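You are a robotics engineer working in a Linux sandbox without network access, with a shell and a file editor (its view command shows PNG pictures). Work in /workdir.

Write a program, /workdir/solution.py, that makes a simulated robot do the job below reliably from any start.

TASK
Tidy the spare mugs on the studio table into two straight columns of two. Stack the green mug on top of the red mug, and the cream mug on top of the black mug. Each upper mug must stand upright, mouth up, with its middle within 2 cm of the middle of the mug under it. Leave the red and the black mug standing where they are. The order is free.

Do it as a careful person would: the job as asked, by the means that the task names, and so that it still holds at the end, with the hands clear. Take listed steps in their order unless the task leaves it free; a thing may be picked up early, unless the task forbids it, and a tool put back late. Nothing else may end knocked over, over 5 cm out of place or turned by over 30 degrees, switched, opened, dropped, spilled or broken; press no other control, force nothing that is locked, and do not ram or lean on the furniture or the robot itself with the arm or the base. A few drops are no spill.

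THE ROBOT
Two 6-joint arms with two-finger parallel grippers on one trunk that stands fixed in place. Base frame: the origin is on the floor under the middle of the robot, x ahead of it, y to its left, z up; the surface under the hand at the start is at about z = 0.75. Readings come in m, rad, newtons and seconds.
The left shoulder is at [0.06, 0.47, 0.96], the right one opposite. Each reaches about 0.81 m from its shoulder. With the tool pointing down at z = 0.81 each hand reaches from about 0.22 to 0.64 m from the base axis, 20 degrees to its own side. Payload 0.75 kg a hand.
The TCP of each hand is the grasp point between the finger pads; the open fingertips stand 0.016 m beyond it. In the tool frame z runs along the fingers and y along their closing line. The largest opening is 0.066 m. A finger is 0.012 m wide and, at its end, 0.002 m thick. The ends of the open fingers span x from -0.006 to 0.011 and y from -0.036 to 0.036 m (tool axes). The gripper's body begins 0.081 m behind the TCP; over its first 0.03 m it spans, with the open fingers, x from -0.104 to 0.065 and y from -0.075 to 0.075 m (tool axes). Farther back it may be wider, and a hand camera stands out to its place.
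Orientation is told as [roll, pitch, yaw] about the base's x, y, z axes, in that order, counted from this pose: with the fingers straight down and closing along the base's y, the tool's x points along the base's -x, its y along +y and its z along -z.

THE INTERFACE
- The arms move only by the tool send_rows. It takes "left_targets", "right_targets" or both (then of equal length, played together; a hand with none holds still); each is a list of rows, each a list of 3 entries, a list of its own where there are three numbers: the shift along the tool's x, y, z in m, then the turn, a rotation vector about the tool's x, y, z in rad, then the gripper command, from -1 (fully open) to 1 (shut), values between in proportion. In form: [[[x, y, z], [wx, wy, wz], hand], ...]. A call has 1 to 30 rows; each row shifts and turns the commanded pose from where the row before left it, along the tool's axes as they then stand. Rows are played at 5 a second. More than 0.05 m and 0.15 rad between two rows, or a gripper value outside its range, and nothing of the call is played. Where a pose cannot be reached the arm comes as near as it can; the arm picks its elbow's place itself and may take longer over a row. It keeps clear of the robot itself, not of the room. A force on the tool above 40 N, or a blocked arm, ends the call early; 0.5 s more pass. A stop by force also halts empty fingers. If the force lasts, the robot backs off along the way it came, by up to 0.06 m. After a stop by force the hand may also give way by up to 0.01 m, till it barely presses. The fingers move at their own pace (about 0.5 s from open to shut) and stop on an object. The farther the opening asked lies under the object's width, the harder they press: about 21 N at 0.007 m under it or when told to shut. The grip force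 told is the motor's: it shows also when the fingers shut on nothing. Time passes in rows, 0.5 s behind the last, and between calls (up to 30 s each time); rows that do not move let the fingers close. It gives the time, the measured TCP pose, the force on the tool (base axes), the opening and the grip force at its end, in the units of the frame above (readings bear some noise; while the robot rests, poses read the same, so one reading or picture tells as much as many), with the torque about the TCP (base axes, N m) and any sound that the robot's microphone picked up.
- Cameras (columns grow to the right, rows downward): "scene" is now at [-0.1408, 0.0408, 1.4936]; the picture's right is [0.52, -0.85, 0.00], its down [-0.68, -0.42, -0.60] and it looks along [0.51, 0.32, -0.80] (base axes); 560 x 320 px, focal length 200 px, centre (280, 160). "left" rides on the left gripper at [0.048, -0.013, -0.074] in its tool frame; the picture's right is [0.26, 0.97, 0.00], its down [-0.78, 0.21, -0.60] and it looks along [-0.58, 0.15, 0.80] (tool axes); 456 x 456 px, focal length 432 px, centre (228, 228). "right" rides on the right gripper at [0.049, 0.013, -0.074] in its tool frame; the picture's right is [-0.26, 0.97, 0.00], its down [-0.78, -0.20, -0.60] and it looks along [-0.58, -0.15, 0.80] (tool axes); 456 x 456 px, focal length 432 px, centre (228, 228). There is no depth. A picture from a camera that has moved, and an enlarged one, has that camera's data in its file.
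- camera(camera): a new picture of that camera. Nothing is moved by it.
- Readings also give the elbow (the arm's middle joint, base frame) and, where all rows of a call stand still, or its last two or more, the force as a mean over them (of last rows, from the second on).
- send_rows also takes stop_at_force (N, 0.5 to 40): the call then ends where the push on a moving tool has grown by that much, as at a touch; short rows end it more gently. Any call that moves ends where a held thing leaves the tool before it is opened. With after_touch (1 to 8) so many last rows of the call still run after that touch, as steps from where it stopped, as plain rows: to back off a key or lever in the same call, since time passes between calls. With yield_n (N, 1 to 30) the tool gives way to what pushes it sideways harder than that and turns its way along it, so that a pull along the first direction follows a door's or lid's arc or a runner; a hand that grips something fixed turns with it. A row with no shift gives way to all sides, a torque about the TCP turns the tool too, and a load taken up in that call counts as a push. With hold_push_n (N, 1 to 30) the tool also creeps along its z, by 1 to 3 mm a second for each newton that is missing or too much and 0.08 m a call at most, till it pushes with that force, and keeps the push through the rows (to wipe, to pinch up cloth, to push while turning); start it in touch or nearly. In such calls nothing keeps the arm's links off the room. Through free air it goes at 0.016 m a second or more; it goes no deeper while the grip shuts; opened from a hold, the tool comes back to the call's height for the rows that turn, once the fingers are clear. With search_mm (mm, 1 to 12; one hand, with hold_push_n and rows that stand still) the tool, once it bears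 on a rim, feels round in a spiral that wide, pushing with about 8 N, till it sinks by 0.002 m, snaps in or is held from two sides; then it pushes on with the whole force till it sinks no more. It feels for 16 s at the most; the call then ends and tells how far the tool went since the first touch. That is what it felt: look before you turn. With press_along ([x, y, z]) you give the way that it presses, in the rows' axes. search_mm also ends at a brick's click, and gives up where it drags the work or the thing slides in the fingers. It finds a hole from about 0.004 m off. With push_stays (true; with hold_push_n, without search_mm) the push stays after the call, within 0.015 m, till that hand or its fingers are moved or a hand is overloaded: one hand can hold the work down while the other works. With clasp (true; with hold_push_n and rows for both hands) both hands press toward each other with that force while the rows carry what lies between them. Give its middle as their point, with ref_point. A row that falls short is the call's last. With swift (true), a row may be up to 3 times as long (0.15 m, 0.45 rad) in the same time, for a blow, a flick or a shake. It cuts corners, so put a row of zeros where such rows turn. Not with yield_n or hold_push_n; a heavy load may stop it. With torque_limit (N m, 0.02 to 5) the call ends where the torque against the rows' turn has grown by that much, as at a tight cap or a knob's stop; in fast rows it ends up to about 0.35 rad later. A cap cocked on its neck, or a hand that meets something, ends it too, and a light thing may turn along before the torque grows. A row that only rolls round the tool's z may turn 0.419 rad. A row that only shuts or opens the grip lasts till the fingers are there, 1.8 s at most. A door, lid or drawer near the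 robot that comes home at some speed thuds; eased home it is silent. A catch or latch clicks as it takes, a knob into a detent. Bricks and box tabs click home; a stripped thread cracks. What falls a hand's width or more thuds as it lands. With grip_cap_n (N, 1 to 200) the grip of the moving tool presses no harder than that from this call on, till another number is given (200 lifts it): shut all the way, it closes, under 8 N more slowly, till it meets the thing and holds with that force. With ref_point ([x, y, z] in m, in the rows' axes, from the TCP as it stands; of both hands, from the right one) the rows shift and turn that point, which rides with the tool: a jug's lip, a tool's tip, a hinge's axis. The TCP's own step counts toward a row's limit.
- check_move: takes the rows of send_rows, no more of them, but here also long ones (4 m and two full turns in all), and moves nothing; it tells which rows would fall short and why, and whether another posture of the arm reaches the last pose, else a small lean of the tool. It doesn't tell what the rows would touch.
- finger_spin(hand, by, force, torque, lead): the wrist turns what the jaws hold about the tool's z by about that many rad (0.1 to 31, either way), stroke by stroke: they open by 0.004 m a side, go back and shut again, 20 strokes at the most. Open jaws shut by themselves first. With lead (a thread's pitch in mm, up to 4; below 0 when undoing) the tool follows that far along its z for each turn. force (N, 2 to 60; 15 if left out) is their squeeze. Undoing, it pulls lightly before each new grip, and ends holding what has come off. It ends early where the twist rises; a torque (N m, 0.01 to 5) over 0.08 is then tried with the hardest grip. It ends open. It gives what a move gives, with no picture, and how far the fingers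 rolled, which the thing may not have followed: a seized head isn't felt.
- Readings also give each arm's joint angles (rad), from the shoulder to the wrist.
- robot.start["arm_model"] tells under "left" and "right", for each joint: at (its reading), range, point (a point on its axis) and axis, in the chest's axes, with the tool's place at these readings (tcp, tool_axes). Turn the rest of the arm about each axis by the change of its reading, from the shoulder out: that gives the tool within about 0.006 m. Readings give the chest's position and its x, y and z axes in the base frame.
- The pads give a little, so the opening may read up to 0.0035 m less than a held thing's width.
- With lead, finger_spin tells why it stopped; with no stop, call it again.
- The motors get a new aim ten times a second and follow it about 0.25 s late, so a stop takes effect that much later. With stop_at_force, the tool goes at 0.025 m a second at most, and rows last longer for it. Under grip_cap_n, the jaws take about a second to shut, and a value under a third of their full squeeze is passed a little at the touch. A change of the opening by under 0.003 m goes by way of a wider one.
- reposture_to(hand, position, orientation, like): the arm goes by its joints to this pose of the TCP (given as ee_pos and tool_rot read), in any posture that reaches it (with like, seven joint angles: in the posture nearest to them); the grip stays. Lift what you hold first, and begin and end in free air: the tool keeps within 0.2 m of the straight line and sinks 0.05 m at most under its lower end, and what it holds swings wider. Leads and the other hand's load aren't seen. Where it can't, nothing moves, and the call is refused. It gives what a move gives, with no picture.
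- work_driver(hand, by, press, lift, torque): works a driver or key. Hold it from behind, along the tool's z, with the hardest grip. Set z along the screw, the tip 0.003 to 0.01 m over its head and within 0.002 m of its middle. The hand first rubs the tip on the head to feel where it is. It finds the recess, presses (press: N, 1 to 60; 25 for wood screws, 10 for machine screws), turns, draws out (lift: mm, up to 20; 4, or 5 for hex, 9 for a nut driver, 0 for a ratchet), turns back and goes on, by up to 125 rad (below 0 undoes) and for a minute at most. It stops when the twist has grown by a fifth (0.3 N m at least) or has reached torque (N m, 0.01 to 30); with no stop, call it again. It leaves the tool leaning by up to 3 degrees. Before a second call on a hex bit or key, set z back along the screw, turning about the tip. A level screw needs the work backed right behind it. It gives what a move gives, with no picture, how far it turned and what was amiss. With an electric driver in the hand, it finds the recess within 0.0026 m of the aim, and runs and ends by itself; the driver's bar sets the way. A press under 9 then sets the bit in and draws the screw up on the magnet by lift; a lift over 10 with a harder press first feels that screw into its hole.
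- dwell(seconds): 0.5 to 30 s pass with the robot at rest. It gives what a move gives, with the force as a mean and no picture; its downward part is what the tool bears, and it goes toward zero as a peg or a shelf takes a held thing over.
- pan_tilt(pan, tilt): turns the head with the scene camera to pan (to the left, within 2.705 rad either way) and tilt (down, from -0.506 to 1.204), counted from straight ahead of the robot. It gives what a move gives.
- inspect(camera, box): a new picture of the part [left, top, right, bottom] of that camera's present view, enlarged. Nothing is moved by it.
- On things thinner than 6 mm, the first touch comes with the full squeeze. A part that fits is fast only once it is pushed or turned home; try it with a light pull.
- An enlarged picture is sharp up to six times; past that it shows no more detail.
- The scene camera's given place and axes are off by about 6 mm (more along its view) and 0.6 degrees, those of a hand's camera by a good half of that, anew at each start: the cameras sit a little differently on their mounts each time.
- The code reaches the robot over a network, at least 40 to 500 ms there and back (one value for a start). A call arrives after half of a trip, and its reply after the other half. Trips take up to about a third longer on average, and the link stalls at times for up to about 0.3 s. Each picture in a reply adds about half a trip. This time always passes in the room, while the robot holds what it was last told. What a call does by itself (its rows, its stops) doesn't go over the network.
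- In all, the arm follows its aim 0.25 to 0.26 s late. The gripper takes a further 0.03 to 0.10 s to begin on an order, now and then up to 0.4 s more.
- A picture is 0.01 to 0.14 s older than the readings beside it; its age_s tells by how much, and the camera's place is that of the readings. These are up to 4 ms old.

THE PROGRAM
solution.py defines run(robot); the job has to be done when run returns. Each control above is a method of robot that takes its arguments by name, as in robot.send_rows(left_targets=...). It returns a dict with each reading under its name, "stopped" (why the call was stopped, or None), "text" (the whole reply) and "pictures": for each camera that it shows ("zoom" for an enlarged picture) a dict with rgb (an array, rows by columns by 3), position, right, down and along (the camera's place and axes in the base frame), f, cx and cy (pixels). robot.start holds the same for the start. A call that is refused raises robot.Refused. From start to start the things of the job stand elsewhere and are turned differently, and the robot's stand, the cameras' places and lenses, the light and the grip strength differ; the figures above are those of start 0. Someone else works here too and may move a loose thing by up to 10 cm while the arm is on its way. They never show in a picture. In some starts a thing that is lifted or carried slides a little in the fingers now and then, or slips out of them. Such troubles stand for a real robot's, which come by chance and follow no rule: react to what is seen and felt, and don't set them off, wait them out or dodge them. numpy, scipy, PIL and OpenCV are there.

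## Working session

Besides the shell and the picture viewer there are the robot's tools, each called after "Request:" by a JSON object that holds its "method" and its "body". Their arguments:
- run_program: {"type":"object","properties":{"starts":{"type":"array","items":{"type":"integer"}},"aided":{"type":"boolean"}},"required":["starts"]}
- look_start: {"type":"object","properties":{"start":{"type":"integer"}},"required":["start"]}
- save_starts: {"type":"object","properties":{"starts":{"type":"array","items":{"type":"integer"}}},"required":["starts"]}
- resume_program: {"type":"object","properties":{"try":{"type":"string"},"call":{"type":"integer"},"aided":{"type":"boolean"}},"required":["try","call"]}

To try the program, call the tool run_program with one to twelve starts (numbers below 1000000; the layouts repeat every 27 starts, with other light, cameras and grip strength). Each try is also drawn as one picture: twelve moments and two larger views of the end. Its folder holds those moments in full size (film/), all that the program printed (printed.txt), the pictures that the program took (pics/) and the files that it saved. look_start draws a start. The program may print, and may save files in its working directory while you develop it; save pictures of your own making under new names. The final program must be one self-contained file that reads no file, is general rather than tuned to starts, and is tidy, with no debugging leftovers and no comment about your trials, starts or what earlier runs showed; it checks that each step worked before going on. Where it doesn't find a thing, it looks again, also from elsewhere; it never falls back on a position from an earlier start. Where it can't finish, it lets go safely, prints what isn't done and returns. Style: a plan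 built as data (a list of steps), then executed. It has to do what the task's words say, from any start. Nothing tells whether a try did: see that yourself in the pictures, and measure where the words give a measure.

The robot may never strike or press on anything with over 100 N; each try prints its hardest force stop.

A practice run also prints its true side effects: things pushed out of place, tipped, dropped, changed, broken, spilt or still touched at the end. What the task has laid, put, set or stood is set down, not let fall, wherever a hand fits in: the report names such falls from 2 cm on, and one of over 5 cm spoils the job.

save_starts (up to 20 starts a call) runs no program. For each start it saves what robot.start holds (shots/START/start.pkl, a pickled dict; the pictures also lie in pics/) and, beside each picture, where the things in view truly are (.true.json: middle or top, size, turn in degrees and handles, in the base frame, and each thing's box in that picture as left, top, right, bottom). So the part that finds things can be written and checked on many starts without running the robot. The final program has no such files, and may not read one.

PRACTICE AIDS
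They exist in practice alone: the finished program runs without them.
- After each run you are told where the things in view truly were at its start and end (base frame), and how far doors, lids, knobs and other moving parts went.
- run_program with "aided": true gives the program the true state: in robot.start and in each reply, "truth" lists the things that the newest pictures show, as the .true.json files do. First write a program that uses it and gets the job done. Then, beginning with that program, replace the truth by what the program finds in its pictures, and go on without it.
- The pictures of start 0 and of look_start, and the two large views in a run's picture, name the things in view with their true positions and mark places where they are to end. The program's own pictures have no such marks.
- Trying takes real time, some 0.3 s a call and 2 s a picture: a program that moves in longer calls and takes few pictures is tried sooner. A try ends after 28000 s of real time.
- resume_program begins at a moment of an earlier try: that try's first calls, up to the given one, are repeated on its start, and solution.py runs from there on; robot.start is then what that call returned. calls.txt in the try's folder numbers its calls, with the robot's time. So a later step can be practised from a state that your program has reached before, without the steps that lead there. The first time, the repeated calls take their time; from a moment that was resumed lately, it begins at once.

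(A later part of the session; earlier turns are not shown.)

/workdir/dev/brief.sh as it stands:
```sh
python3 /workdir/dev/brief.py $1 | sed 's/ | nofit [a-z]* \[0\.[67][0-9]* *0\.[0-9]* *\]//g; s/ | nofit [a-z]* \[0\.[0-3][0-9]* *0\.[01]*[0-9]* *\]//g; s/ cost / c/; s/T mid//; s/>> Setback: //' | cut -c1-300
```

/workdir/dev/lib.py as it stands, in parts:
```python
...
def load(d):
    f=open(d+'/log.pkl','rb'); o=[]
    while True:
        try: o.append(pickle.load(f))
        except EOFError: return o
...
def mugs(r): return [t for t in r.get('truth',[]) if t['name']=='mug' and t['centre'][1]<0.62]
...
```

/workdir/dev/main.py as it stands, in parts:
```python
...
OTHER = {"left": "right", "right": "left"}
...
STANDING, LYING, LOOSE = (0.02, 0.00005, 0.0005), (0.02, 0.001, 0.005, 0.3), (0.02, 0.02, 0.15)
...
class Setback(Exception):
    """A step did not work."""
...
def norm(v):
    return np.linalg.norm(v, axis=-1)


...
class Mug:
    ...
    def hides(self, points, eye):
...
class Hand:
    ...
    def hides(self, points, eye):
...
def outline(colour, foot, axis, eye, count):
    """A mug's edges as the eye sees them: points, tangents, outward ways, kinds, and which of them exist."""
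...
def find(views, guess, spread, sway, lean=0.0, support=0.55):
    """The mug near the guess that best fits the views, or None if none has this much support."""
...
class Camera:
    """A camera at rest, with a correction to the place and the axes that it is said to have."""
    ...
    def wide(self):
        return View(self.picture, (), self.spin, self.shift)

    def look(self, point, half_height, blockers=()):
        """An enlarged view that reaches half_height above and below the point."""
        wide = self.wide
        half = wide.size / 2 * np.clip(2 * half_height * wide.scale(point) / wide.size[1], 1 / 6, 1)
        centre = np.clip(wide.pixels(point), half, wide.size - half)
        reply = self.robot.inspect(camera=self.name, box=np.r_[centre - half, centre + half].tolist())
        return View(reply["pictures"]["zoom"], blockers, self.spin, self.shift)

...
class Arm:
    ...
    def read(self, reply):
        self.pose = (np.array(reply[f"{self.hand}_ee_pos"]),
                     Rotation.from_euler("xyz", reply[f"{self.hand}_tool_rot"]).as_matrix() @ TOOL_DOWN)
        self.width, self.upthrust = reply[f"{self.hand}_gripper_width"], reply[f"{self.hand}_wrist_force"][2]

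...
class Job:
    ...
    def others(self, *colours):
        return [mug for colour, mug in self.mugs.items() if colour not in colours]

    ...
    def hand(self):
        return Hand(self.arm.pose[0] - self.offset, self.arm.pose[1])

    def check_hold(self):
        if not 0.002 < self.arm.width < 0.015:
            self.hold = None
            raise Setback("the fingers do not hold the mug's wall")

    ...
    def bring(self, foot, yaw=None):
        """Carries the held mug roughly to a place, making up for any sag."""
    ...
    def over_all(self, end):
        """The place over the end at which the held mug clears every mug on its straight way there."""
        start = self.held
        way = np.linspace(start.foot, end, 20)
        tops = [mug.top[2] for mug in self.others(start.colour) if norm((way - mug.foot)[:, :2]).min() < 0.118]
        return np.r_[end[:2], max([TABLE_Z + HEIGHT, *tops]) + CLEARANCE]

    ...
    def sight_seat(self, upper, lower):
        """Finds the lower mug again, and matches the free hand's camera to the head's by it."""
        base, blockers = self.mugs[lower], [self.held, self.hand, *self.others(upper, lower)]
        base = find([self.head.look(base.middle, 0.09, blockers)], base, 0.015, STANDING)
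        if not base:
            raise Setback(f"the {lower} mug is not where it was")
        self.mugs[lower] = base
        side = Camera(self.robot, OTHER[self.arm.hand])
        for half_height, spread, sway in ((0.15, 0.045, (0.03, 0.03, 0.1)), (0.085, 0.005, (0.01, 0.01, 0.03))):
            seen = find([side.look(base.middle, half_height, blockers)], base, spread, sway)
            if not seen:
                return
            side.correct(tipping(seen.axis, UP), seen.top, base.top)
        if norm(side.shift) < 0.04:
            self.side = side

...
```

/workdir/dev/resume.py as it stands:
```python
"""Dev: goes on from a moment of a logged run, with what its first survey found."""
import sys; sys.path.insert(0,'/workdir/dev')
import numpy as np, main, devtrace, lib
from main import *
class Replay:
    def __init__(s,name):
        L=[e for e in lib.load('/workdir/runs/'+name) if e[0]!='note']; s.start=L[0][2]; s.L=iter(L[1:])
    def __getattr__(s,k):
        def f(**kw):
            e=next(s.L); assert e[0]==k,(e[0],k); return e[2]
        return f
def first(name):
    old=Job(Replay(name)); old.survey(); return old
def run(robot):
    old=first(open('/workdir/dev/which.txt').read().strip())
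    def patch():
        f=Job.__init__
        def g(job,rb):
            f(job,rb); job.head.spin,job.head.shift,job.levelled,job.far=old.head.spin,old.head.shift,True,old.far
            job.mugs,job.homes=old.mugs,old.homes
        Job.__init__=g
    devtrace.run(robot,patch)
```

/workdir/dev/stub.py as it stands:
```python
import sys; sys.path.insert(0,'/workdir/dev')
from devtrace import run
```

```bash
cd /workdir/dev && cat > t19.py <<'EOF'
"""How much of the lower mug the head camera sees at sight_seat, in logged runs."""
import sys,glob; sys.path.insert(0,'/workdir/dev')
import numpy as np, lib, main
from main import *
rows=[]
for d in sorted(glob.glob('/workdir/runs/0[12]*/log.pkl')+glob.glob('/workdir/runs/03*/log.pkl')):
    name=d.split('/')[-2]
    if int(name[:3])<17: continue
    try: L=lib.load(d[:-8])
    except Exception as e: print(name,e); continue
    step=None
    for e in L:
        if e[0]!='note': continue
        a=e[1]
        if a[0]!='fit': step=a[0]; continue
        _,col,r,q,views,g,args,kw=a
        if col in('red','black') and args[0]==0.015:
            v=views[0]
            pts,*_,ex=outline(col,g.foot,g.axis,v['eye'],12)
            hid=np.any([b.hides(pts,v['eye']) for b in v['blockers']],0)
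            held=v['blockers'][0]
            rows.append((hid.mean(),name,step,col,q,None if r is None else (r.foot-g.foot)[:2]*1000,(held.foot-g.top)*1000,hid.reshape(4,12).mean(1)))
rows.sort(key=lambda r:-r[0])
for r in rows[:45]: print('%.2f'%r[0],r[1],r[2],r[3],np.round(r[4],2),None if r[5] is None else r[5].round(1),r[6].round(),r[7].round(1))
print(len(rows),np.percentile([r[0] for r in rows],[10,25,50,75,90]))
print('over seat',[round(r[0],2) for r in rows if norm(r[6][:2])<20])
EOF
python3 t19.py
```

```text
0.71 025_start108 sight_seat black [0.59 0.19] [ 0.1 -0.2] [-97.  -6.  49.] [0.9 0.9 0.5 0.5]
0.44 018_start108 sight_seat black [0.64 0.65] [-2.1  1.6] [-93. -33.  50.] [0.5 0.5 0.2 0.5]
0.40 027_start108 sight_seat black [0.63 0.67] [ 0.  -0.1] [-91. -36.  50.] [0.5 0.4 0.2 0.5]
0.19 018_start104 set_down red [0.84 0.86] [ 0.1 -0. ] [ 2. -4. 50.] [0.8 0.  0.  0. ]
0.19 018_start105 set_down red [0.97 0.94] [0.1 0. ] [-1. -2. 40.] [0.8 0.  0.  0. ]
0.19 033_start34 set_down black [0.91 0.88] [-2.5 -1. ] [-4. -3. 40.] [0.8 0.  0.  0. ]
0.15 018_start105 set_down black [0.89 0.86] [ 0.4 -0.2] [-1. -4. 50.] [0.6 0.  0.  0. ]
0.00 017_start1010 sight_seat red [0.94 0.9 ] [0.  0.2] [57. 78. 62.] [0. 0. 0. 0.]
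0.00 017_start1010 sight_seat black [0.84 0.8 ] [0. 0.] [  7. -95.  55.] [0. 0. 0. 0.]
0.00 017_start1016 sight_seat black [0.82 0.7 ] [0.1 0. ] [-32. -94.  50.] [0. 0. 0. 0.]
0.00 017_start1016 sight_seat red [1.   0.93] [-0.   0.1] [  1. 106.  45.] [0. 0. 0. 0.]
0.00 017_start1017 sight_seat red [0.93 0.91] [-0.1  0. ] [54. 84. 61.] [0. 0. 0. 0.]
0.00 017_start1017 sight_seat black [0.9  0.86] [ 0.  -0.1] [-43. -86.  51.] [0. 0. 0. 0.]
0.00 017_start1020 sight_seat red [0.89 0.77] [ 0.1 -0. ] [-14.  97.  48.] [0. 0. 0. 0.]
0.00 017_start1020 sight_seat black [0.88 0.83] [ 0.1 -0.1] [ 27. -97.  57.] [0. 0. 0. 0.]
0.00 018_start101 sight_seat red [0.89 0.75] [-0.  0.] [-39.  97.  51.] [0. 0. 0. 0.]
0.00 018_start101 sight_seat black [0.62 0.65] [-0.  -0.1] [ 42. -94.  50.] [0. 0. 0. 0.]
0.00 018_start102 sight_seat red [0.86 0.79] [0.1 0.1] [ 2. 95. 58.] [0. 0. 0. 0.]
0.00 018_start102 sight_seat black [0.9  0.84] [-0.  0.] [ 46. -85.  60.] [0. 0. 0. 0.]
0.00 018_start103 sight_seat black [0.93 0.9 ] [ 0.1 -0. ] [  19. -100.   67.] [0. 0. 0. 0.]
0.00 018_start103 sight_seat red [0.87 0.85] [ 0.1 -0. ] [-0. 87. 61.] [0. 0. 0. 0.]
0.00 018_start104 sight_seat red [0.9 0.9] [-0.1  0. ] [20. 93. 62.] [0. 0. 0. 0.]
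0.00 018_start104 sight_seat black [0.94 0.89] [0.1 0.1] [-32. -85.  55.] [0. 0. 0. 0.]
0.00 018_start105 sight_seat black [0.92 0.87] [-0.2 -0.1] [-32. -92.  66.] [0. 0. 0. 0.]
0.00 018_start105 sight_seat red [0.97 0.95] [-0.1 -0. ] [47. 88. 67.] [0. 0. 0. 0.]
0.00 018_start106 sight_seat red [0.96 0.91] [ 0.1 -0.1] [10. 95. 54.] [0. 0. 0. 0.]
0.00 018_start106 sight_seat black [0.83 0.79] [0. 0.] [ 10. -91.  54.] [0. 0. 0. 0.]
0.00 018_start107 sight_seat red [0.99 0.86] [0.1 0.1] [-5. 94. 54.] [0. 0. 0. 0.]
0.00 018_start107 sight_seat black [0.91 0.87] [-0.  0.] [-13. -90.  54.] [0. 0. 0. 0.]
0.00 018_start109 sight_seat red [0.75 0.74] [-0.2 -0. ] [69. 71. 56.] [0. 0. 0. 0.]
0.00 018_start109 sight_seat black [0.86 0.8 ] [-0.  -0.1] [ 26. -98.  59.] [0. 0. 0. 0.]
0.00 018_start110 sight_seat red [0.94 0.9 ] [-0.  -0.1] [29. 99. 53.] [0. 0. 0. 0.]
0.00 018_start110 sight_seat black [0.89 0.83] [0. 0.] [-27. -91.  54.] [0. 0. 0. 0.]
0.00 018_start111 sight_seat red [0.91 0.87] [0.  0.1] [41. 84. 45.] [0. 0. 0. 0.]
0.00 018_start111 sight_seat black [0.9  0.85] [-0. -0.] [  6. -96.  60.] [0. 0. 0. 0.]
0.00 018_start112 sight_seat red [1.   0.92] [0.  0.1] [ 7. 82. 54.] [0. 0. 0. 0.]
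0.00 018_start112 sight_seat black [0.83 0.79] [-0. -0.] [ 59. -94.  59.] [0. 0. 0. 0.]
0.00 022_start201 sight_seat red [0.96 0.93] [0.  0.1] [ 0. 89. 49.] [0. 0. 0. 0.]
0.00 022_start201 sight_seat black [0.79 0.84] [-0.   0.1] [-24. -92.  56.] [0. 0. 0. 0.]
0.00 022_start202 sight_seat red [0.91 0.88] [-0. -0.] [ 2. 97. 40.] [0. 0. 0. 0.]
0.00 022_start202 sight_seat black [0.69 0.67] [-0.  0.] [ 44. -86.  53.] [0. 0. 0. 0.]
0.00 022_start203 sight_seat red [0.83 0.7 ] [-1.1  1.9] [-51.  95.  52.] [0. 0. 0. 0.]
0.00 023_start112 sight_seat black [0.83 0.78] [-0. -0.] [ 62. -98.  63.] [0. 0. 0. 0.]
0.00 023_start112 sight_seat red [0.99 0.93] [-0.   0.1] [-7. 89. 58.] [0. 0. 0. 0.]
0.00 024_start107 sight_seat red [0.99 0.87] [-0.1  0.1] [-14.  95.  45.] [0. 0. 0. 0.]
56 [0.     0.     0.     0.     0.1667]
over seat [np.float64(0.19), np.float64(0.19), np.float64(0.19), np.float64(0.15)]
```

```bash
cd /workdir && python3 - <<'EOF'
p='dev/main.py'; s=open(p).read()
old='''        base, blockers = self.mugs[lower], [self.held, self.hand, *self.others(upper, lower)]
        base = find([self.head.look(base.middle, 0.09, blockers)], base, 0.015, STANDING)
        if not base:
            raise Setback(f"the {lower} mug is not where it was")
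        self.mugs[lower] = base
        side = Camera(self.robot, OTHER[self.arm.hand])
'''
new='''        base, side = self.mugs[lower], Camera(self.robot, OTHER[self.arm.hand])
        if self.covers(base, self.head) or self.covers(base, side):
            self.bring(self.over_all(base.foot))
        blockers = [self.held, self.hand, *self.others(upper, lower)]
        base = find([self.head.look(base.middle, 0.09, blockers)], base, 0.015, STANDING)
        if not base:
            raise Setback(f"the {lower} mug is not where it was")
        self.mugs[lower] = base
'''
assert old in s; s=s.replace(old,new)
old='''    def check_hold(self):
'''
new='''    def covers(self, mug, camera):
        """Whether the held mug and its hand hide more of a mug from a camera than they would from right over it."""
        eye = camera.wide.eye
        edges, *_ = outline(mug.colour, mug.foot, mug.axis, eye, 12)
        return np.mean(self.held.hides(edges, eye) | self.hand.hides(edges, eye)) > 0.25

    def check_hold(self):
'''
assert s.count(old)==1; s=s.replace(old,new)
open(p,'w').write(s)
EOF
awk 'length>120' dev/main.py; python3 -m pyflakes dev/main.py; cp dev/stub.py solution.py; cat dev/brief.py | head -40
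```

```text
"""Compact digest of the traces of a run: python3 brief.py 012"""
import sys,glob,re
for d in sorted(glob.glob('/workdir/runs/%s_*'%sys.argv[1]),key=lambda d:int(d.split('start')[1])):
    print('#',d.split('/')[-1]); step=None; n=0; line=''
    for l in open(d+'/out.txt'):
        l=re.sub(r'\s+',' ',l.strip()).replace('[ ','[')
        if l.startswith('=='):
            if step=='line_up': line+=' | lineups %d'%n
            step=l.split()[1]; n=0
            if step=='prepare':
                if line: print(line)
                line='  '+l.split()[2]+' '
        elif ' cost ' in l: line+=l
        elif l.startswith('see'):
            n+=1
            if step=='set_down' and float(re.search(r'foot \[\S+ \S+ (\S+)\]',l).group(1))<8: line+=' | seat '+l[9:l.index(' ax')]
            if step=='carry' and n==1: line+=' | carry z%s tilt %s'%(re.search(r'T mid\[\S+ \S+ (\S+)\]',l).group(1),re.search(r'tilt (\d+)',l).group(1)) if 'T mid' in l else ' | carry '+l[9:l.index('q')]
        elif l.startswith('side None'): line+=' | NOSIDE'
        elif step=='release' and l.startswith('w'): line+=' | end '+l[9:]
        elif l.startswith('>> Set') or l.startswith('STOP') or 'NOT' in l or 'Error' in l: line+=' | (%s) %s'%(step,l[:70])
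        elif l.startswith('nofit'): line+=' | '+l
    print(line)
python3.13: No module named pyflakes
```

Request:
{"method": "run_program", "body": {"starts": [2003,2006,2007,2008], "aided": true}}

```text
start 2003: the program ran to its end; ended at 170 s after 116 calls; force stops 0; side effects: none; picture: runs/036_start2003/film.png
truly, at the start (base frame, m): mug middle [0.301, 0.241, 0.797], turned -90.0 degrees; mug middle [0.29, 0.086, 0.797], turned -13.0 degrees; mug middle [0.23, -0.115, 0.797], turned -90.0 degrees; mug middle [0.335, -0.041, 0.797], turned 92.0 degrees; host boom swivel middle [0.464, -0.137, 0.847], turned to -0.0 degrees (shut 0.0, open 40.0); index card middle [0.48, 0.05, 0.75], its own corners [[0.439, 0.111, 0.75], [0.445, -0.015, 0.75], [0.521, -0.011, 0.75], [0.515, 0.115, 0.75]], 100% lying open; binder clip middle [0.46, -0.24, 0.758], turned -70.0 degrees; guest boom swivel middle [0.454, 0.221, 0.847], turned to -0.0 degrees (shut 0.0, open 40.0); host boom arm middle [0.716, -0.155, 0.939], turned to -0.0 degrees (shut 0.0, open 45.0); pen middle [0.53, -0.31, 0.755], turned -86.0 degrees; memory card middle [0.446, -0.402, 0.751], turned -98.0 degrees
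truly, at the end (base frame, m): mug middle [0.288, 0.08, 0.889], turned -36.0 degrees; mug middle [0.291, 0.086, 0.797], turned -13.0 degrees; mug middle [0.336, -0.041, 0.889], turned 90.0 degrees; mug middle [0.335, -0.041, 0.797], turned 93.0 degrees; guest fader middle [0.29, -0.585, 0.788], slid to 0.06 (shut 0.0, open 0.06); guest gain knob middle [0.363, -0.585, 0.789], turned to 135.0 degrees (shut 0.0, open 270.0); guest mute button middle [0.322, -0.585, 0.783], slid to -0.0 (shut 0.0, open 0.002); highlighter middle [0.452, 0.469, 0.758], turned 8.0 degrees; highlighter cap middle [0.446, 0.516, 0.759], turned 8.0 degrees; guest boom swivel middle [0.454, 0.221, 0.847], turned to -0.0 degrees (shut 0.0, open 40.0); memory card middle [0.441, -0.447, 0.751], turned -78.0 degrees; host fader middle [0.29, -0.635, 0.788], slid to 0.06 (shut 0.0, open 0.06); host gain knob middle [0.363, -0.635, 0.789], turned to 135.0 degrees (shut 0.0, open 270.0); host mute button middle [0.322, -0.635, 0.783], slid to -0.0 (shut 0.0, open 0.002); memory card middle [0.446, -0.402, 0.751], turned -98.0 degrees; recording console cord middle [0.454, -0.534, 0.758]
truly, parts that move: host boom swivel turns from 0 (shut) to 40 (open) degrees: -0 at the start, -0 to -0 on the way, -0 at the end; guest boom swivel turns from 0 (shut) to 40 (open) degrees: -0 at the start, -0 to -0 on the way, -0 at the end; host boom arm turns from 0 (shut) to 45 (open) degrees: -0 at the start, -0 to -0 on the way, -0 at the end; dial turns from 0 (shut) to 355 (open) degrees: 0 at the start, 0 to 0 on the way, 0 at the end; guest gain knob turns from 0 (shut) to 270 (open) degrees: 135 at the start, 135 to 135 on the way, 135 at the end; guest fader slides from 0 (shut) to 60 (open) mm: 60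 at the start, 60 to 60 on the way, 60 at the end; guest mute button slides from 0 (shut) to 2 (open) mm: -0 at the start, -0 to -0 on the way, -0 at the end; host gain knob turns from 0 (shut) to 270 (open) degrees: 135 at the start, 135 to 135 on the way, 135 at the end
Setback: the green mug is no longer at the fingers.
green on red: done
cream on black: done

start 2006: the program ran to its end; ended at 223 s after 163 calls; force stops 0; side effects: none; picture: runs/036_start2006/film.png
truly, at the start (base frame, m): mug middle [0.46, 0.258, 0.797], turned -90.0 degrees; mug middle [0.467, 0.103, 0.797], turned -76.0 degrees; mug middle [0.286, -0.218, 0.797], turned -90.0 degrees; mug middle [0.41, -0.096, 0.797], turned 179.0 degrees; host boom swivel middle [0.564, -0.187, 0.847], turned to -0.0 degrees (shut 0.0, open 40.0); guest boom swivel middle [0.554, 0.171, 0.847], turned to -0.0 degrees (shut 0.0, open 40.0); binder clip middle [0.56, -0.29, 0.758], turned -70.0 degrees; index card middle [0.58, 0.0, 0.75], its own corners [[0.539, 0.061, 0.75], [0.545, -0.066, 0.75], [0.621, -0.062, 0.75], [0.615, 0.065, 0.75]], 100% lying open; sticky notes middle [0.58, 0.285, 0.755], turned -84.0 degrees
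truly, at the end (base frame, m): mug middle [0.462, 0.102, 0.889], turned -93.0 degrees; mug middle [0.467, 0.103, 0.797], turned -76.0 degrees; mug middle [0.41, -0.098, 0.889], turned -176.0 degrees; mug middle [0.41, -0.096, 0.797], turned 178.0 degrees; guest fader middle [0.39, -0.635, 0.788], slid to 0.06 (shut 0.0, open 0.06); dial middle [0.43, 0.63, 0.798], turned to 0.0 degrees (shut 0.0, open 355.0); guest mute button middle [0.422, -0.635, 0.783], slid to -0.0 (shut 0.0, open 0.002); guest gain knob middle [0.463, -0.635, 0.789], turned to 135.0 degrees (shut 0.0, open 270.0); kitchen timer middle [0.43, 0.63, 0.767], turned -80.0 degrees; host fader middle [0.39, -0.685, 0.788], slid to 0.06 (shut 0.0, open 0.06); highlighter cap middle [0.546, 0.466, 0.759], turned 8.0 degrees; highlighter middle [0.552, 0.419, 0.758], turned 8.0 degrees; memory card middle [0.546, -0.452, 0.751], turned -98.0 degrees; memory card middle [0.541, -0.497, 0.751], turned -78.0 degrees; host mute button middle [0.422, -0.685, 0.783], slid to -0.0 (shut 0.0, open 0.002); host gain knob middle [0.463, -0.685, 0.789], turned to 135.0 degrees (shut 0.0, open 270.0)
truly, parts that move: host boom swivel turns from 0 (shut) to 40 (open) degrees: -0 at the start, -0 to -0 on the way, -0 at the end; guest boom swivel turns from 0 (shut) to 40 (open) degrees: -0 at the start, -0 to -0 on the way, -0 at the end; dial turns from 0 (shut) to 355 (open) degrees: 0 at the start, 0 to 0 on the way, 0 at the end; guest fader slides from 0 (shut) to 60 (open) mm: 60 at the start, 60 to 60 on the way, 60 at the end; guest mute button slides from 0 (shut) to 2 (open) mm: -0 at the start, -0 to -0 on the way, -0 at the end; guest gain knob turns from 0 (shut) to 270 (open) degrees: 135 at the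 start, 135 to 135 on the way, 135 at the end; host fader slides from 0 (shut) to 60 (open) mm: 60 at the start, 60 to 60 on the way, 60 at the end; host mute button slides from 0 (shut) to 2 (open) mm: -0 at the start, -0 to -0 on the way, -0 at the end
Setback: the green mug is no longer at the fingers.
Setback: the fingers do not hold the mug's wall.
green on red: done
cream on black: done

start 2007: the program ran to its end; ended at 170 s after 117 calls; force stops 0; side effects: none; picture: runs/036_start2007/film.png
truly, at the start (base frame, m): mug middle [0.301, 0.316, 0.797], turned -90.0 degrees; mug middle [0.364, 0.128, 0.797], turned -131.0 degrees; mug middle [0.353, -0.308, 0.797], turned -90.0 degrees; mug middle [0.261, -0.127, 0.797], turned 179.0 degrees; host boom swivel middle [0.464, -0.137, 0.847], turned to -0.0 degrees (shut 0.0, open 40.0); guest boom swivel middle [0.454, 0.221, 0.847], turned to -0.0 degrees (shut 0.0, open 40.0); binder clip middle [0.46, -0.24, 0.758], turned -70.0 degrees; index card middle [0.48, 0.05, 0.75], its own corners [[0.439, 0.111, 0.75], [0.445, -0.015, 0.75], [0.521, -0.011, 0.75], [0.515, 0.115, 0.75]], 100% lying open; sticky notes middle [0.48, 0.335, 0.755], turned -84.0 degrees; pen middle [0.53, -0.31, 0.755], turned -86.0 degrees; host boom arm middle [0.716, -0.155, 0.939], turned to -0.0 degrees (shut 0.0, open 45.0); memory card middle [0.446, -0.402, 0.751], turned -98.0 degrees; guest boom arm middle [0.71, 0.266, 0.948], turned to -0.0 degrees (shut 0.0, open 45.0); highlighter middle [0.452, 0.469, 0.758], turned 8.0 degrees; memory card middle [0.441, -0.447, 0.751], turned -78.0 degrees; marker pen middle [0.51, 0.46, 0.758], turned -5.0 degrees
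truly, at the end (base frame, m): mug middle [0.363, 0.13, 0.889], turned -139.0 degrees; mug middle [0.364, 0.128, 0.797], turned -131.0 degrees; mug middle [0.261, -0.13, 0.889], turned -171.0 degrees; mug middle [0.261, -0.126, 0.797], turned 178.0 degrees; guest gain knob middle [0.363, -0.585, 0.789], turned to 135.0 degrees (shut 0.0, open 270.0); guest fader middle [0.29, -0.585, 0.788], slid to 0.06 (shut 0.0, open 0.06); guest mute button middle [0.322, -0.585, 0.783], slid to -0.0 (shut 0.0, open 0.002); memory card middle [0.441, -0.447, 0.751], turned -78.0 degrees; memory card middle [0.446, -0.402, 0.751], turned -98.0 degrees; highlighter middle [0.452, 0.469, 0.758], turned 8.0 degrees; host gain knob middle [0.363, -0.635, 0.789], turned to 135.0 degrees (shut 0.0, open 270.0); host fader middle [0.29, -0.635, 0.788], slid to 0.06 (shut 0.0, open 0.06); highlighter cap middle [0.446, 0.516, 0.759], turned 8.0 degrees; guest boom swivel middle [0.454, 0.221, 0.847], turned to -0.0 degrees (shut 0.0, open 40.0); host mute button middle [0.322, -0.635, 0.783], slid to -0.0 (shut 0.0, open 0.002); recording console cord middle [0.454, -0.534, 0.758]
truly, parts that move: host boom swivel turns from 0 (shut) to 40 (open) degrees: -0 at the start, -0 to -0 on the way, -0 at the end; guest boom swivel turns from 0 (shut) to 40 (open) degrees: -0 at the start, -0 to -0 on the way, -0 at the end; host boom arm turns from 0 (shut) to 45 (open) degrees: -0 at the start, -0 to -0 on the way, -0 at the end; guest boom arm turns from 0 (shut) to 45 (open) degrees: -0 at the start, -0 to -0 on the way, -0 at the end; dial turns from 0 (shut) to 355 (open) degrees: 0 at the start, 0 to 0 on the way, 0 at the end; guest gain knob turns from 0 (shut) to 270 (open) degrees: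 135 at the start, 135 to 135 on the way, 135 at the end; guest fader slides from 0 (shut) to 60 (open) mm: 60 at the start, 60 to 60 on the way, 60 at the end; host gain knob turns from 0 (shut) to 270 (open) degrees: 135 at the start, 135 to 135 on the way, 135 at the end
Setback: the cream mug is no longer at the fingers.
green on red: done
cream on black: done

start 2008: the program ran to its end; ended at 183 s after 122 calls; force stops 0; side effects: none; picture: runs/036_start2008/film.png
truly, at the start (base frame, m): mug middle [0.381, 0.208, 0.797], turned -90.0 degrees; mug middle [0.267, 0.065, 0.797], turned -96.0 degrees; mug middle [0.265, -0.321, 0.797], turned -90.0 degrees; mug middle [0.322, -0.121, 0.797], turned 163.0 degrees; guest boom swivel middle [0.454, 0.171, 0.847], turned to -0.0 degrees (shut 0.0, open 40.0); host boom swivel middle [0.464, -0.187, 0.847], turned to -0.0 degrees (shut 0.0, open 40.0); index card middle [0.48, 0.0, 0.75], its own corners [[0.439, 0.061, 0.75], [0.445, -0.065, 0.75], [0.521, -0.061, 0.75], [0.515, 0.065, 0.75]], 100% lying open; binder clip middle [0.46, -0.29, 0.758], turned -70.0 degrees; sticky notes middle [0.48, 0.285, 0.755], turned -84.0 degrees
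truly, at the end (base frame, m): mug middle [0.265, 0.065, 0.889], turned -101.0 degrees; mug middle [0.267, 0.065, 0.797], turned -96.0 degrees; mug middle [0.323, -0.119, 0.889], turned 158.0 degrees; mug middle [0.322, -0.12, 0.797], turned 163.0 degrees; dial middle [0.33, 0.63, 0.798], turned to 0.0 degrees (shut 0.0, open 355.0); highlighter cap middle [0.446, 0.466, 0.759], turned 8.0 degrees; highlighter middle [0.452, 0.419, 0.758], turned 8.0 degrees; memory card middle [0.446, -0.452, 0.751], turned -98.0 degrees; memory card middle [0.441, -0.497, 0.751], turned -78.0 degrees; guest gain knob middle [0.363, -0.635, 0.789], turned to 135.0 degrees (shut 0.0, open 270.0); guest fader middle [0.29, -0.635, 0.788], slid to 0.06 (shut 0.0, open 0.06); guest mute button middle [0.322, -0.635, 0.783], slid to -0.0 (shut 0.0, open 0.002); sponge middle [0.46, 0.55, 0.766]; kitchen timer middle [0.33, 0.63, 0.767], turned -80.0 degrees; binder clip middle [0.46, -0.29, 0.758], turned -70.0 degrees; recording console cord middle [0.454, -0.584, 0.758]
truly, parts that move: guest boom swivel turns from 0 (shut) to 40 (open) degrees: -0 at the start, -0 to -0 on the way, -0 at the end; host boom swivel turns from 0 (shut) to 40 (open) degrees: -0 at the start, -0 to -0 on the way, -0 at the end; dial turns from 0 (shut) to 355 (open) degrees: 0 at the start, 0 to 0 on the way, 0 at the end; guest fader slides from 0 (shut) to 60 (open) mm: 60 at the start, 60 to 60 on the way, 60 at the end; guest gain knob turns from 0 (shut) to 270 (open) degrees: 135 at the start, 135 to 135 on the way, 135 at the end; guest mute button slides from 0 (shut) to 2 (open) mm: -0 at the start, -0 to -0 on the way, -0 at the end; guest boom arm turns from 0 (shut) to 45 (open) degrees: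 -0 at the start, -0 to -0 on the way, -0 at the end; host fader slides from 0 (shut) to 60 (open) mm: 60 at the start, 60 to 60 on the way, 60 at the end
green on red: done
cream on black: done
```

```bash
cd /workdir && cp dev/main.py solution.py && bash dev/brief.sh 036; echo; cat runs/036_start2003/out.txt | cut -c1-220 | head -40; echo; cat runs/036_start2006/out.txt | cut -c1-220 | head -60
```

```text
# 036_start2003
  green left c1.7 spot -70 lean 0 twist 10 | (grip) the green mug is no longer at the fingers.
  cream right c1.3 spot 180 lean 0 twist 10 | carry z48.5 tilt 9 | lineups 2 | seat [0.4 0.2 0.1] | end [0.0 -0.0 0.5] tilt 0
  green left c2.8 spot 90 lean 0 twist 0 | carry z34.5 tilt 5 | lineups 2 | seat [0.9 -0.8 0.1] | end [0.1 0.8 0.5] tilt 1
# 036_start2006
  green left c0.7 spot 160 lean 0 twist 0 | (grip) the green mug is no longer at the fingers.
  cream right c1.7 spot 170 lean 0 twist 0 | carry z55.5 tilt 4 | lineups 3 | seat [0.7 -0.1 3.2] | seat [-0.3 -0.5 -0.3] | end [-0.0 -0.0 0.5] tilt 0
  green left c1.2 spot 170 lean 0 twist -10 | (lift) STOP stopped in row 10 (left hand): the held thing left the tool; the  | (lift) the fingers do not hold the mug's wall.
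  green left c1.6 spot -160 lean 0 twist -20 | carry z62.5 tilt 4 | lineups 2 | seat [-0.5 -0.4 1.2] | end [0.5 -0.5 0.5] tilt 0
# 036_start2007
  green left c0.7 spot 160 lean 0 twist 0 | carry z57.5 tilt 0 | lineups 2 | seat [0.1 -0.5 0.2] | end [0.9 0.1 0.5] tilt 0
  cream right c0.7 spot -140 lean 0 twist 0 | (grip) the cream mug is no longer at the fingers.
  cream right c0.8 spot 170 lean 0 twist 10 | carry z57.5 tilt 1 | lineups 3 | seat [0.5 0.3 -0.6] | end [-0.2 -0.4 0.5] tilt 0
# 036_start2008
  green left c0.7 spot 160 lean 0 twist 0 | carry z55.5 tilt 2 | lineups 2 | seat [-0.8 -1.5 0.3] | end [-0.4 -0.2 0.5] tilt 0
  cream right c0.7 spot -160 lean 0 twist 0 | carry z55.5 tilt 3 | lineups 2 | seat [0.9 0.3 -1.6] | seat [0.7 0.5 -1.4] | end [0.5 -0.5 0.5] tilt 2

   survey green [  27.5  169.0  -91.5] tilt 0.0 yaws -88 -15 T mid[  29.3  169.6  -91.5] tilt 0 -90.0 -13.0
   survey cream [-105.9  -38.4  -91.5] tilt 0.0 yaws -90 90 T mid[-105.7  -36.4  -91.5] tilt 0 -90.0 92.0
== prepare green red t=8
   left cost 1.7 spot -70 lean 0 twist 10
== approach green red t=17
   offset [  -4.6    4.9    8.3] skew [-0.8  1.9]
== grip green red t=22
   confirm 0.18 [   0.0    0.0    0.0]
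>> Setback: the green mug is no longer at the fingers.
      nofit green [0.06 0.03]
      nofit green [0.17 0.01]
      nofit green [0.27 0.01]
   survey green [ -15.6  254.5  -91.5] tilt 0.0 yaws -88 -12 T mid[ -13.7  255.6  -91.5] tilt 0 -90.0 -13.0
   survey cream [-106.0  -38.4  -91.5] tilt 0.0 yaws -90 90 T mid[-105.7  -36.4  -91.5] tilt 0 -90.0 92.0
== prepare cream black t=39
   right cost 1.3 spot 180 lean 0 twist 10
== approach cream black t=48
   offset [  -4.2   -3.5    9.4] skew [ 2.6 -2.3]
== grip cream black t=53
   confirm 0.85 [  -0.0    1.3   -0.2]
   confirm 0.90 [  -0.6    0.7    0.3]
   w 0.0042 T mid[-111.7  -38.6  -90.5] tilt 1
== lift cream black t=62
   w 0.0042 T mid[-112.4  -35.7   50.5] tilt 1
== carry cream black t=66
   see foot [ -84.3  -39.7   51.7] ax [-6.5  6.2] q0.91 mid [ -89.7  -34.6   51.1] T mid[ -89.0  -35.0   48.5] tilt 9 lag [  -1.1    1.1   -9.7] F [ 8. 17. -1.] r0.459
== sight_seat cream black t=74
   side (array([0.32, 0.37, 1.09]), '[  -9.9   -9.1   -3.8]', array([ 1. ,  0.9, -0. ])) [0.92 0.83]
== line_up cream black t=76
   see foot [  -3.7    0.8   16.9] ax [0.3 0.1] q0.82 mid [  -3.4    0.9   16.9] T mid[  -3.0    1.0   17.5] tilt 0 lag [  -1.2   -0.0    6.0] F [1. 2. 4.] r0.507
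   see foot [  -0.4    0.7   17.0] ax [0.1 0.2] q0.81 mid [  -0.3    0.9   17.0] T mid[   0.0    1.0   17.5] tilt 0 lag [  -1.0    0.3    6.2] F [2. 2. 3.] r0.510
== set_down cream black t=85
      nofit cream [0.75 0.85]
   see foot [   0.4    0.2    0.1] ax [0.1 0.2] q0.75 mid [   0.5    0.3    0.1] T mid[   1.0   -0.0   -0.5] tilt 0 lag [  -0.0    0.0    8.2] F [ 1.  2. 10.] r0.504
== release cream black t=90
   w 0.0397 T mid[   0.0   -0.0    0.5] tilt 0
== verify cream black t=95
   survey green [ -15.6  254.5  -91.5] tilt 0.0 yaws -88 -12 T mid[ -13.7  255.6  -91.5] tilt 0 -90.0 -13.0
   survey cream [  -1.2   -0.0    1.1] tilt 0.5 yaws 88 90 T mid[   0.0   -0.0    0.5] tilt 0 90.0 93.0
== prepare green red t=110

   survey green [  -4.3  155.9  -91.5] tilt 0.0 yaws -88 -72 T mid[  -2.5  155.6  -91.5] tilt 0 -90.0 -76.0
   survey cream [-141.0 -105.2  -91.5] tilt 0.0 yaws -90 -180 T mid[-142.8 -102.9  -91.5] tilt 0 -90.0 179.0
== prepare green red t=7
   left cost 0.7 spot 160 lean 0 twist 0
== approach green red t=17
   offset [  10.0   -2.7   -1.1] skew [-2.1 -3.7]
== grip green red t=22
   confirm 0.07 [   0.0    0.0    0.0]
>> Setback: the green mug is no longer at the fingers.
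      nofit green [0.09 0.06]
      nofit green [0.12 0.01]
      nofit green [0.15 0.01]
   survey green [ -71.5  177.9  -91.5] tilt 0.0 yaws -92 -72 T mid[ -69.5  178.5  -91.5] tilt 0 -93.0 -76.0
   survey cream [-141.1 -105.2  -91.5] tilt 0.0 yaws -90 -180 T mid[-142.8 -102.9  -91.5] tilt 0 -90.0 179.0
== prepare cream black t=38
   right cost 1.7 spot 170 lean 0 twist 0
== approach cream black t=47
   offset [   2.4   -6.1    3.2] skew [ 0.9 -0.8]
== grip cream black t=52
   confirm 0.90 [  -0.7    2.9   -0.1]
   confirm 0.93 [  -1.0    0.6    0.3]
   w 0.0046 T mid[-143.5 -101.9  -91.5] tilt 0
== lift cream black t=62
   w 0.0047 T mid[-143.1 -101.9   46.5] tilt 2
== carry cream black t=65
   see foot [ -72.5  -56.1   58.1] ax [-4.3  0.3] q0.80 mid [ -76.1  -55.8   58.0] T mid[ -75.1  -55.0   55.5] tilt 4 lag [  -1.8    1.1   -0.7] F [-13. -13.  -7.] r0.500
== sight_seat cream black t=70
   side (array([0.43, 0.35, 1.09]), '[   8.1    8.7   -2.4]', array([-4.5,  1.5, -0. ])) [0.96 0.95]
== line_up cream black t=70
   see foot [  -1.7    2.4   15.1] ax [-0.7 -1. ] q0.82 mid [  -2.3    1.6   15.1] T mid[  -2.0    1.6   15.5] tilt 1 lag [  -0.9    1.8    4.3] F [3. 4. 4.] r0.577
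   see foot [  -2.5    0.9   14.1] ax [-0.6 -0.6] q0.83 mid [  -3.0    0.4   14.1] T mid[  -3.0    0.6   14.5] tilt 1 lag [  -2.0    2.9    0.2] F [6. 6. 2.] r0.576
   see foot [  -0.3   -0.0   18.0] ax [-0.6 -0.7] q0.80 mid [  -0.8   -0.6   18.0] T mid[  -1.0   -0.4   18.5] tilt 1 lag [  -0.3    2.7    3.3] F [4. 4. 4.] r0.578
== set_down cream black t=86
   see foot [   0.7   -0.1    3.2] ax [-0.9 -0.8] q0.87 mid [   0.0   -0.7    3.2] T mid[  -0.0   -0.4    3.5] tilt 1 lag [   0.1    2.4    4.8] F [4. 4. 4.] r0.573
   see foot [  -0.3    3.3   16.1] ax [-1.3 -1.4] q0.84 mid [  -1.4    2.1   16.0] T mid[  -1.0    3.0   16.5] tilt 2 lag [  -1.2    1.5    3.9] F [-4. -2.  0.] r0.575
   see foot [  -2.1    0.6   15.9] ax [-0.6 -0.7] q0.83 mid [  -2.6    0.1   15.9] T mid[  -2.0   -0.0   16.5] tilt 1 lag [  -0.8    2.5    2.9] F [-9. -6. -2.] r0.576
   see foot [  -1.5    0.5   16.4] ax [-0.8 -0.6] q0.82 mid [  -2.1    0.0   16.4] T mid[  -2.0   -0.0   16.5] tilt 1 lag [  -0.8    2.9    1.2] F [5. 5. 3.] r0.577
   see foot [  -0.3   -0.5   -0.3] ax [ 0.1 -0.2] q0.86 mid [  -0.3   -0.6   -0.3] T mid[  -0.0   -0.0   -0.5] tilt 0 lag [   1.1    2.3    3.7] F [18. 16. 10.] r0.571
== release cream black t=114
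   w 0.0400 T mid[  -0.0   -0.0    0.5] tilt 0
== verify cream black t=118
   survey green [ -71.6  177.9  -91.5] tilt 0.0 yaws -92 -72 T mid[ -69.5  178.5  -91.5] tilt 0 -93.0 -76.0
   survey cream [  -2.2    0.3    2.0] tilt 0.4 yaws -175 -180 T mid[  -0.0   -0.0    0.5] tilt 0 -176.0 178.0
== prepare green red t=130
   left cost 1.2 spot 170 lean 0 twist -10
== approach green red t=136
   offset [  11.3   -1.1   -0.0] skew [-2.2 -3.5]
== grip green red t=140
   confirm 0.78 [  -2.9    1.6   -0.9]
   confirm 0.85 [  -0.2   -0.6   -1.1]
   confirm 0.89 [   0.0   -0.6    0.8]
   w 0.0051 T mid[ -67.8  182.5  -88.5] tilt 3
== lift green red t=152
      STOP stopped in row 10 (left hand): the held thing left the tool; the commanded pose is now the measured one 
>> Setback: the fingers do not hold the mug's wall.
      nofit green [0.05 0.1 ]
      nofit green [0.11 0.01]
      nofit green [0.17 0.01]
   survey green [ -83.0  214.1  -91.5] tilt 0.0 yaws -92 -72 T mid[ -80.8  214.5  -91.5] tilt 0 -95.0 -76.0
   survey cream [  -2.1    0.3    1.9] tilt 0.4 yaws -175 -180 T mid[  -0.0   -0.0    0.5] tilt 0 -176.0 178.0
```

```bash
cd /workdir && echo 036_start2003 > dev/which.txt && cp dev/resume.py solution.py
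```

```text
(no output)
```

Request:
{"method": "resume_program", "body": {"try": "035_start2003", "call": 73, "aided": true}}

```text
start 2003: the program ran to its end; ended at 223 s after 90 calls; force stops 0; side effects: none; picture: runs/037_start2003/film.png
truly, at the start (base frame, m): mug middle [0.301, 0.241, 0.797], turned -90.0 degrees; mug middle [0.29, 0.086, 0.797], turned -13.0 degrees; mug middle [0.23, -0.115, 0.797], turned -90.0 degrees; mug middle [0.335, -0.041, 0.797], turned 92.0 degrees; host boom swivel middle [0.464, -0.137, 0.847], turned to -0.0 degrees (shut 0.0, open 40.0); index card middle [0.48, 0.05, 0.75], its own corners [[0.439, 0.111, 0.75], [0.445, -0.015, 0.75], [0.521, -0.011, 0.75], [0.515, 0.115, 0.75]], 100% lying open; binder clip middle [0.46, -0.24, 0.758], turned -70.0 degrees; guest boom swivel middle [0.454, 0.221, 0.847], turned to -0.0 degrees (shut 0.0, open 40.0); host boom arm middle [0.716, -0.155, 0.939], turned to -0.0 degrees (shut 0.0, open 45.0); pen middle [0.53, -0.31, 0.755], turned -86.0 degrees; memory card middle [0.446, -0.402, 0.751], turned -98.0 degrees
truly, at the end (base frame, m): mug middle [0.291, 0.094, 0.889], turned 14.0 degrees; mug middle [0.29, 0.086, 0.797], turned -13.0 degrees; mug middle [0.332, -0.043, 0.889], turned 105.0 degrees; mug middle [0.336, -0.042, 0.797], turned 90.0 degrees; guest gain knob middle [0.363, -0.585, 0.789], turned to 135.0 degrees (shut 0.0, open 270.0); guest fader middle [0.29, -0.585, 0.788], slid to 0.06 (shut 0.0, open 0.06); guest mute button middle [0.322, -0.585, 0.783], slid to -0.0 (shut 0.0, open 0.002); highlighter middle [0.452, 0.469, 0.758], turned 8.0 degrees; memory card middle [0.441, -0.447, 0.751], turned -78.0 degrees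; host gain knob middle [0.363, -0.635, 0.789], turned to 135.0 degrees (shut 0.0, open 270.0); host fader middle [0.29, -0.635, 0.788], slid to 0.06 (shut 0.0, open 0.06); guest boom swivel middle [0.454, 0.221, 0.847], turned to -0.0 degrees (shut 0.0, open 40.0); highlighter cap middle [0.446, 0.516, 0.759], turned 8.0 degrees; memory card middle [0.446, -0.402, 0.751], turned -98.0 degrees; host mute button middle [0.322, -0.635, 0.783], slid to -0.0 (shut 0.0, open 0.002); recording console cord middle [0.454, -0.534, 0.758]
truly, parts that move: host boom swivel turns from 0 (shut) to 40 (open) degrees: -0 at the start, -0 to -0 on the way, -0 at the end; guest boom swivel turns from 0 (shut) to 40 (open) degrees: -0 at the start, -0 to -0 on the way, -0 at the end; host boom arm turns from 0 (shut) to 45 (open) degrees: -0 at the start, -0 to -0 on the way, -0 at the end; dial turns from 0 (shut) to 355 (open) degrees: 0 at the start, 0 to 0 on the way, 0 at the end; guest gain knob turns from 0 (shut) to 270 (open) degrees: 135 at the start, 135 to 135 on the way, 135 at the end; guest fader slides from 0 (shut) to 60 (open) mm: 60 at the start, 60 to 60 on the way, 60 at the end; guest mute button slides from 0 (shut) to 2 (open) mm: -0 at the start, -0 to -0 on the way, -0 at the end; host gain knob turns from 0 (shut) to 270 (open) degrees: 135 at the start, 135 to 135 on the way, 135 at the end
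green on red: done
cream on black: done
```

```bash
cd /workdir && cp dev/main.py solution.py && cat runs/037_start2003/out.txt | cut -c1-220
```

```text
      nofit green [0.02 0.  ]
      nofit cream [0.11 0.09]
      nofit cream [0.18 0.36]
      nofit cream [0.2  0.32]
   survey green [   0.4    0.2   -1.7] tilt 0.8 yaws 15 -15 T mid[   1.1   -0.8    0.5] tilt 0 14.0 -13.0
   survey cream [-102.5   -5.2  -91.5] tilt 0.0 yaws -90 90 T mid[-101.7   -3.4  -91.5] tilt 0 -90.0 92.0
== prepare cream black t=117
   right cost 3.6 spot 170 lean -5 twist 10
== approach cream black t=127
   offset [  -4.9   -3.8    8.7] skew [ 2.7 -2.1]
== grip cream black t=132
   confirm 0.89 [   0.2    2.1   -0.4]
   confirm 0.92 [  -1.0    0.5    0.6]
   w 0.0051 T mid[-104.3   -5.5  -89.5] tilt 2
== lift cream black t=141
   w 0.0045 T mid[-106.7   -2.4   49.5] tilt 2
== carry cream black t=146
      nofit cream [0.66 0.76]
   see foot [ -94.4  -13.4   51.3] ax [-4.6  7.5] q0.89 mid [ -98.2   -7.2   50.8] T mid[ -97.4   -7.9   47.5] tilt 9 lag [   2.7   -0.5  -11.2] F [10. 18. -1.] r0.480
== sight_seat cream black t=154
   side (array([0.4 , 0.36, 1.09]), '[ -11.5   -8.6   -4.3]', array([ 0.9,  0.8, -0. ])) [0.81 0.84]
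== line_up cream black t=157
   see foot [  -4.0   -1.3   17.2] ax [4.4 0.4] q0.85 mid [  -0.3   -0.9   17.0] T mid[  -0.1   -1.5   17.5] tilt 5 lag [   3.0   -1.5    7.6] F [2. 2. 2.] r0.508
   see foot [  -0.2    1.7   18.1] ax [ 0.2 -0.1] q0.78 mid [  -0.0    1.6   18.1] T mid[   0.9    1.5   18.5] tilt 0 lag [   3.0   -1.1    7.8] F [2. 2. 3.] r0.500
   see foot [  -1.1    1.3   16.8] ax [-0.3 -0.3] q0.79 mid [  -1.3    1.0   16.8] T mid[  -0.1    0.5   17.5] tilt 0 lag [   1.9   -1.0    6.8] F [1. 2. 3.] r0.497
   see foot [  -0.2   -0.5   15.8] ax [0.  0.1] q0.80 mid [  -0.2   -0.4   15.8] T mid[   0.9   -0.5   16.5] tilt 0 lag [   2.2   -2.0    6.4] F [1. 2. 3.] r0.497
== set_down cream black t=174
   see foot [   0.3   -1.2    2.1] ax [-0.1  0.3] q0.80 mid [   0.2   -1.0    2.1] T mid[   0.9   -1.5    1.5] tilt 0 lag [   2.7   -2.4    7.7] F [2. 3. 3.] r0.493
   see foot [   4.0    1.8   16.6] ax [-1.3 -2. ] q0.80 mid [   2.9    0.1   16.5] T mid[   3.9   -0.4   17.5] tilt 2 lag [   2.8   -2.4    7.7] F [1. 1. 4.] r0.489
   see foot [  -1.7   -0.3   10.4] ax [0.1 0.6] q0.81 mid [  -1.6    0.1   10.4] T mid[  -1.1   -0.4   10.5] tilt 1 lag [   1.7   -3.1    6.7] F [0. 2. 3.] r0.496
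   see foot [   1.1    2.1    8.9] ax [-0.7  0.3] q0.79 mid [   0.5    2.3    8.9] T mid[   0.9    1.6    9.5] tilt 1 lag [   2.7   -1.8    6.7] F [1. 3. 3.] r0.499
   see foot [  -0.8    0.8   15.8] ax [ 0.  -0.1] q0.77 mid [  -0.8    0.7   15.8] T mid[  -0.1    0.6   16.5] tilt 0 lag [   2.1   -2.9    5.8] F [2. 3. 3.] r0.500
   see foot [   0.9    1.1    0.0] ax [-0.1 -0.1] q0.79 mid [   0.9    1.0    0.0] T mid[   1.9    0.6   -0.5] tilt 0 lag [   3.7   -2.1    7.9] F [1. 0. 7.] r0.495
== release cream black t=204
   w 0.0396 T mid[   0.9   -0.4    0.5] tilt 1
== verify cream black t=208
   survey green [   0.3    0.1   -1.5] tilt 0.8 yaws 15 -15 T mid[   1.1   -0.8    0.5] tilt 0 14.0 -13.0
   survey cream [  -0.9    0.7    0.9] tilt 0.9 yaws 102 90 T mid[   0.9   -0.4    0.5] tilt 1 105.0 90.0
>> green on red: done
>> cream on black: done
```

```bash
cd /workdir && cp dev/main.py dev/main_v7.py && cp dev/main.py solution.py && diff dev/main_v6.py solution.py
```

```text
795a796,801
>     def covers(self, mug, camera):
>         """Whether the held mug and its hand hide more of a mug from a camera than they would from right over it."""
>         eye = camera.wide.eye
>         edges, *_ = outline(mug.colour, mug.foot, mug.axis, eye, 12)
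>         return np.mean(self.held.hides(edges, eye) | self.hand.hides(edges, eye)) > 0.25
> 
949c955,958
<         base, blockers = self.mugs[lower], [self.held, self.hand, *self.others(upper, lower)]
---
>         base, side = self.mugs[lower], Camera(self.robot, OTHER[self.arm.hand])
>         if self.covers(base, self.head) or self.covers(base, side):
>             self.bring(self.over_all(base.foot))
>         blockers = [self.held, self.hand, *self.others(upper, lower)]
954d962
<         side = Camera(self.robot, OTHER[self.arm.hand])
```

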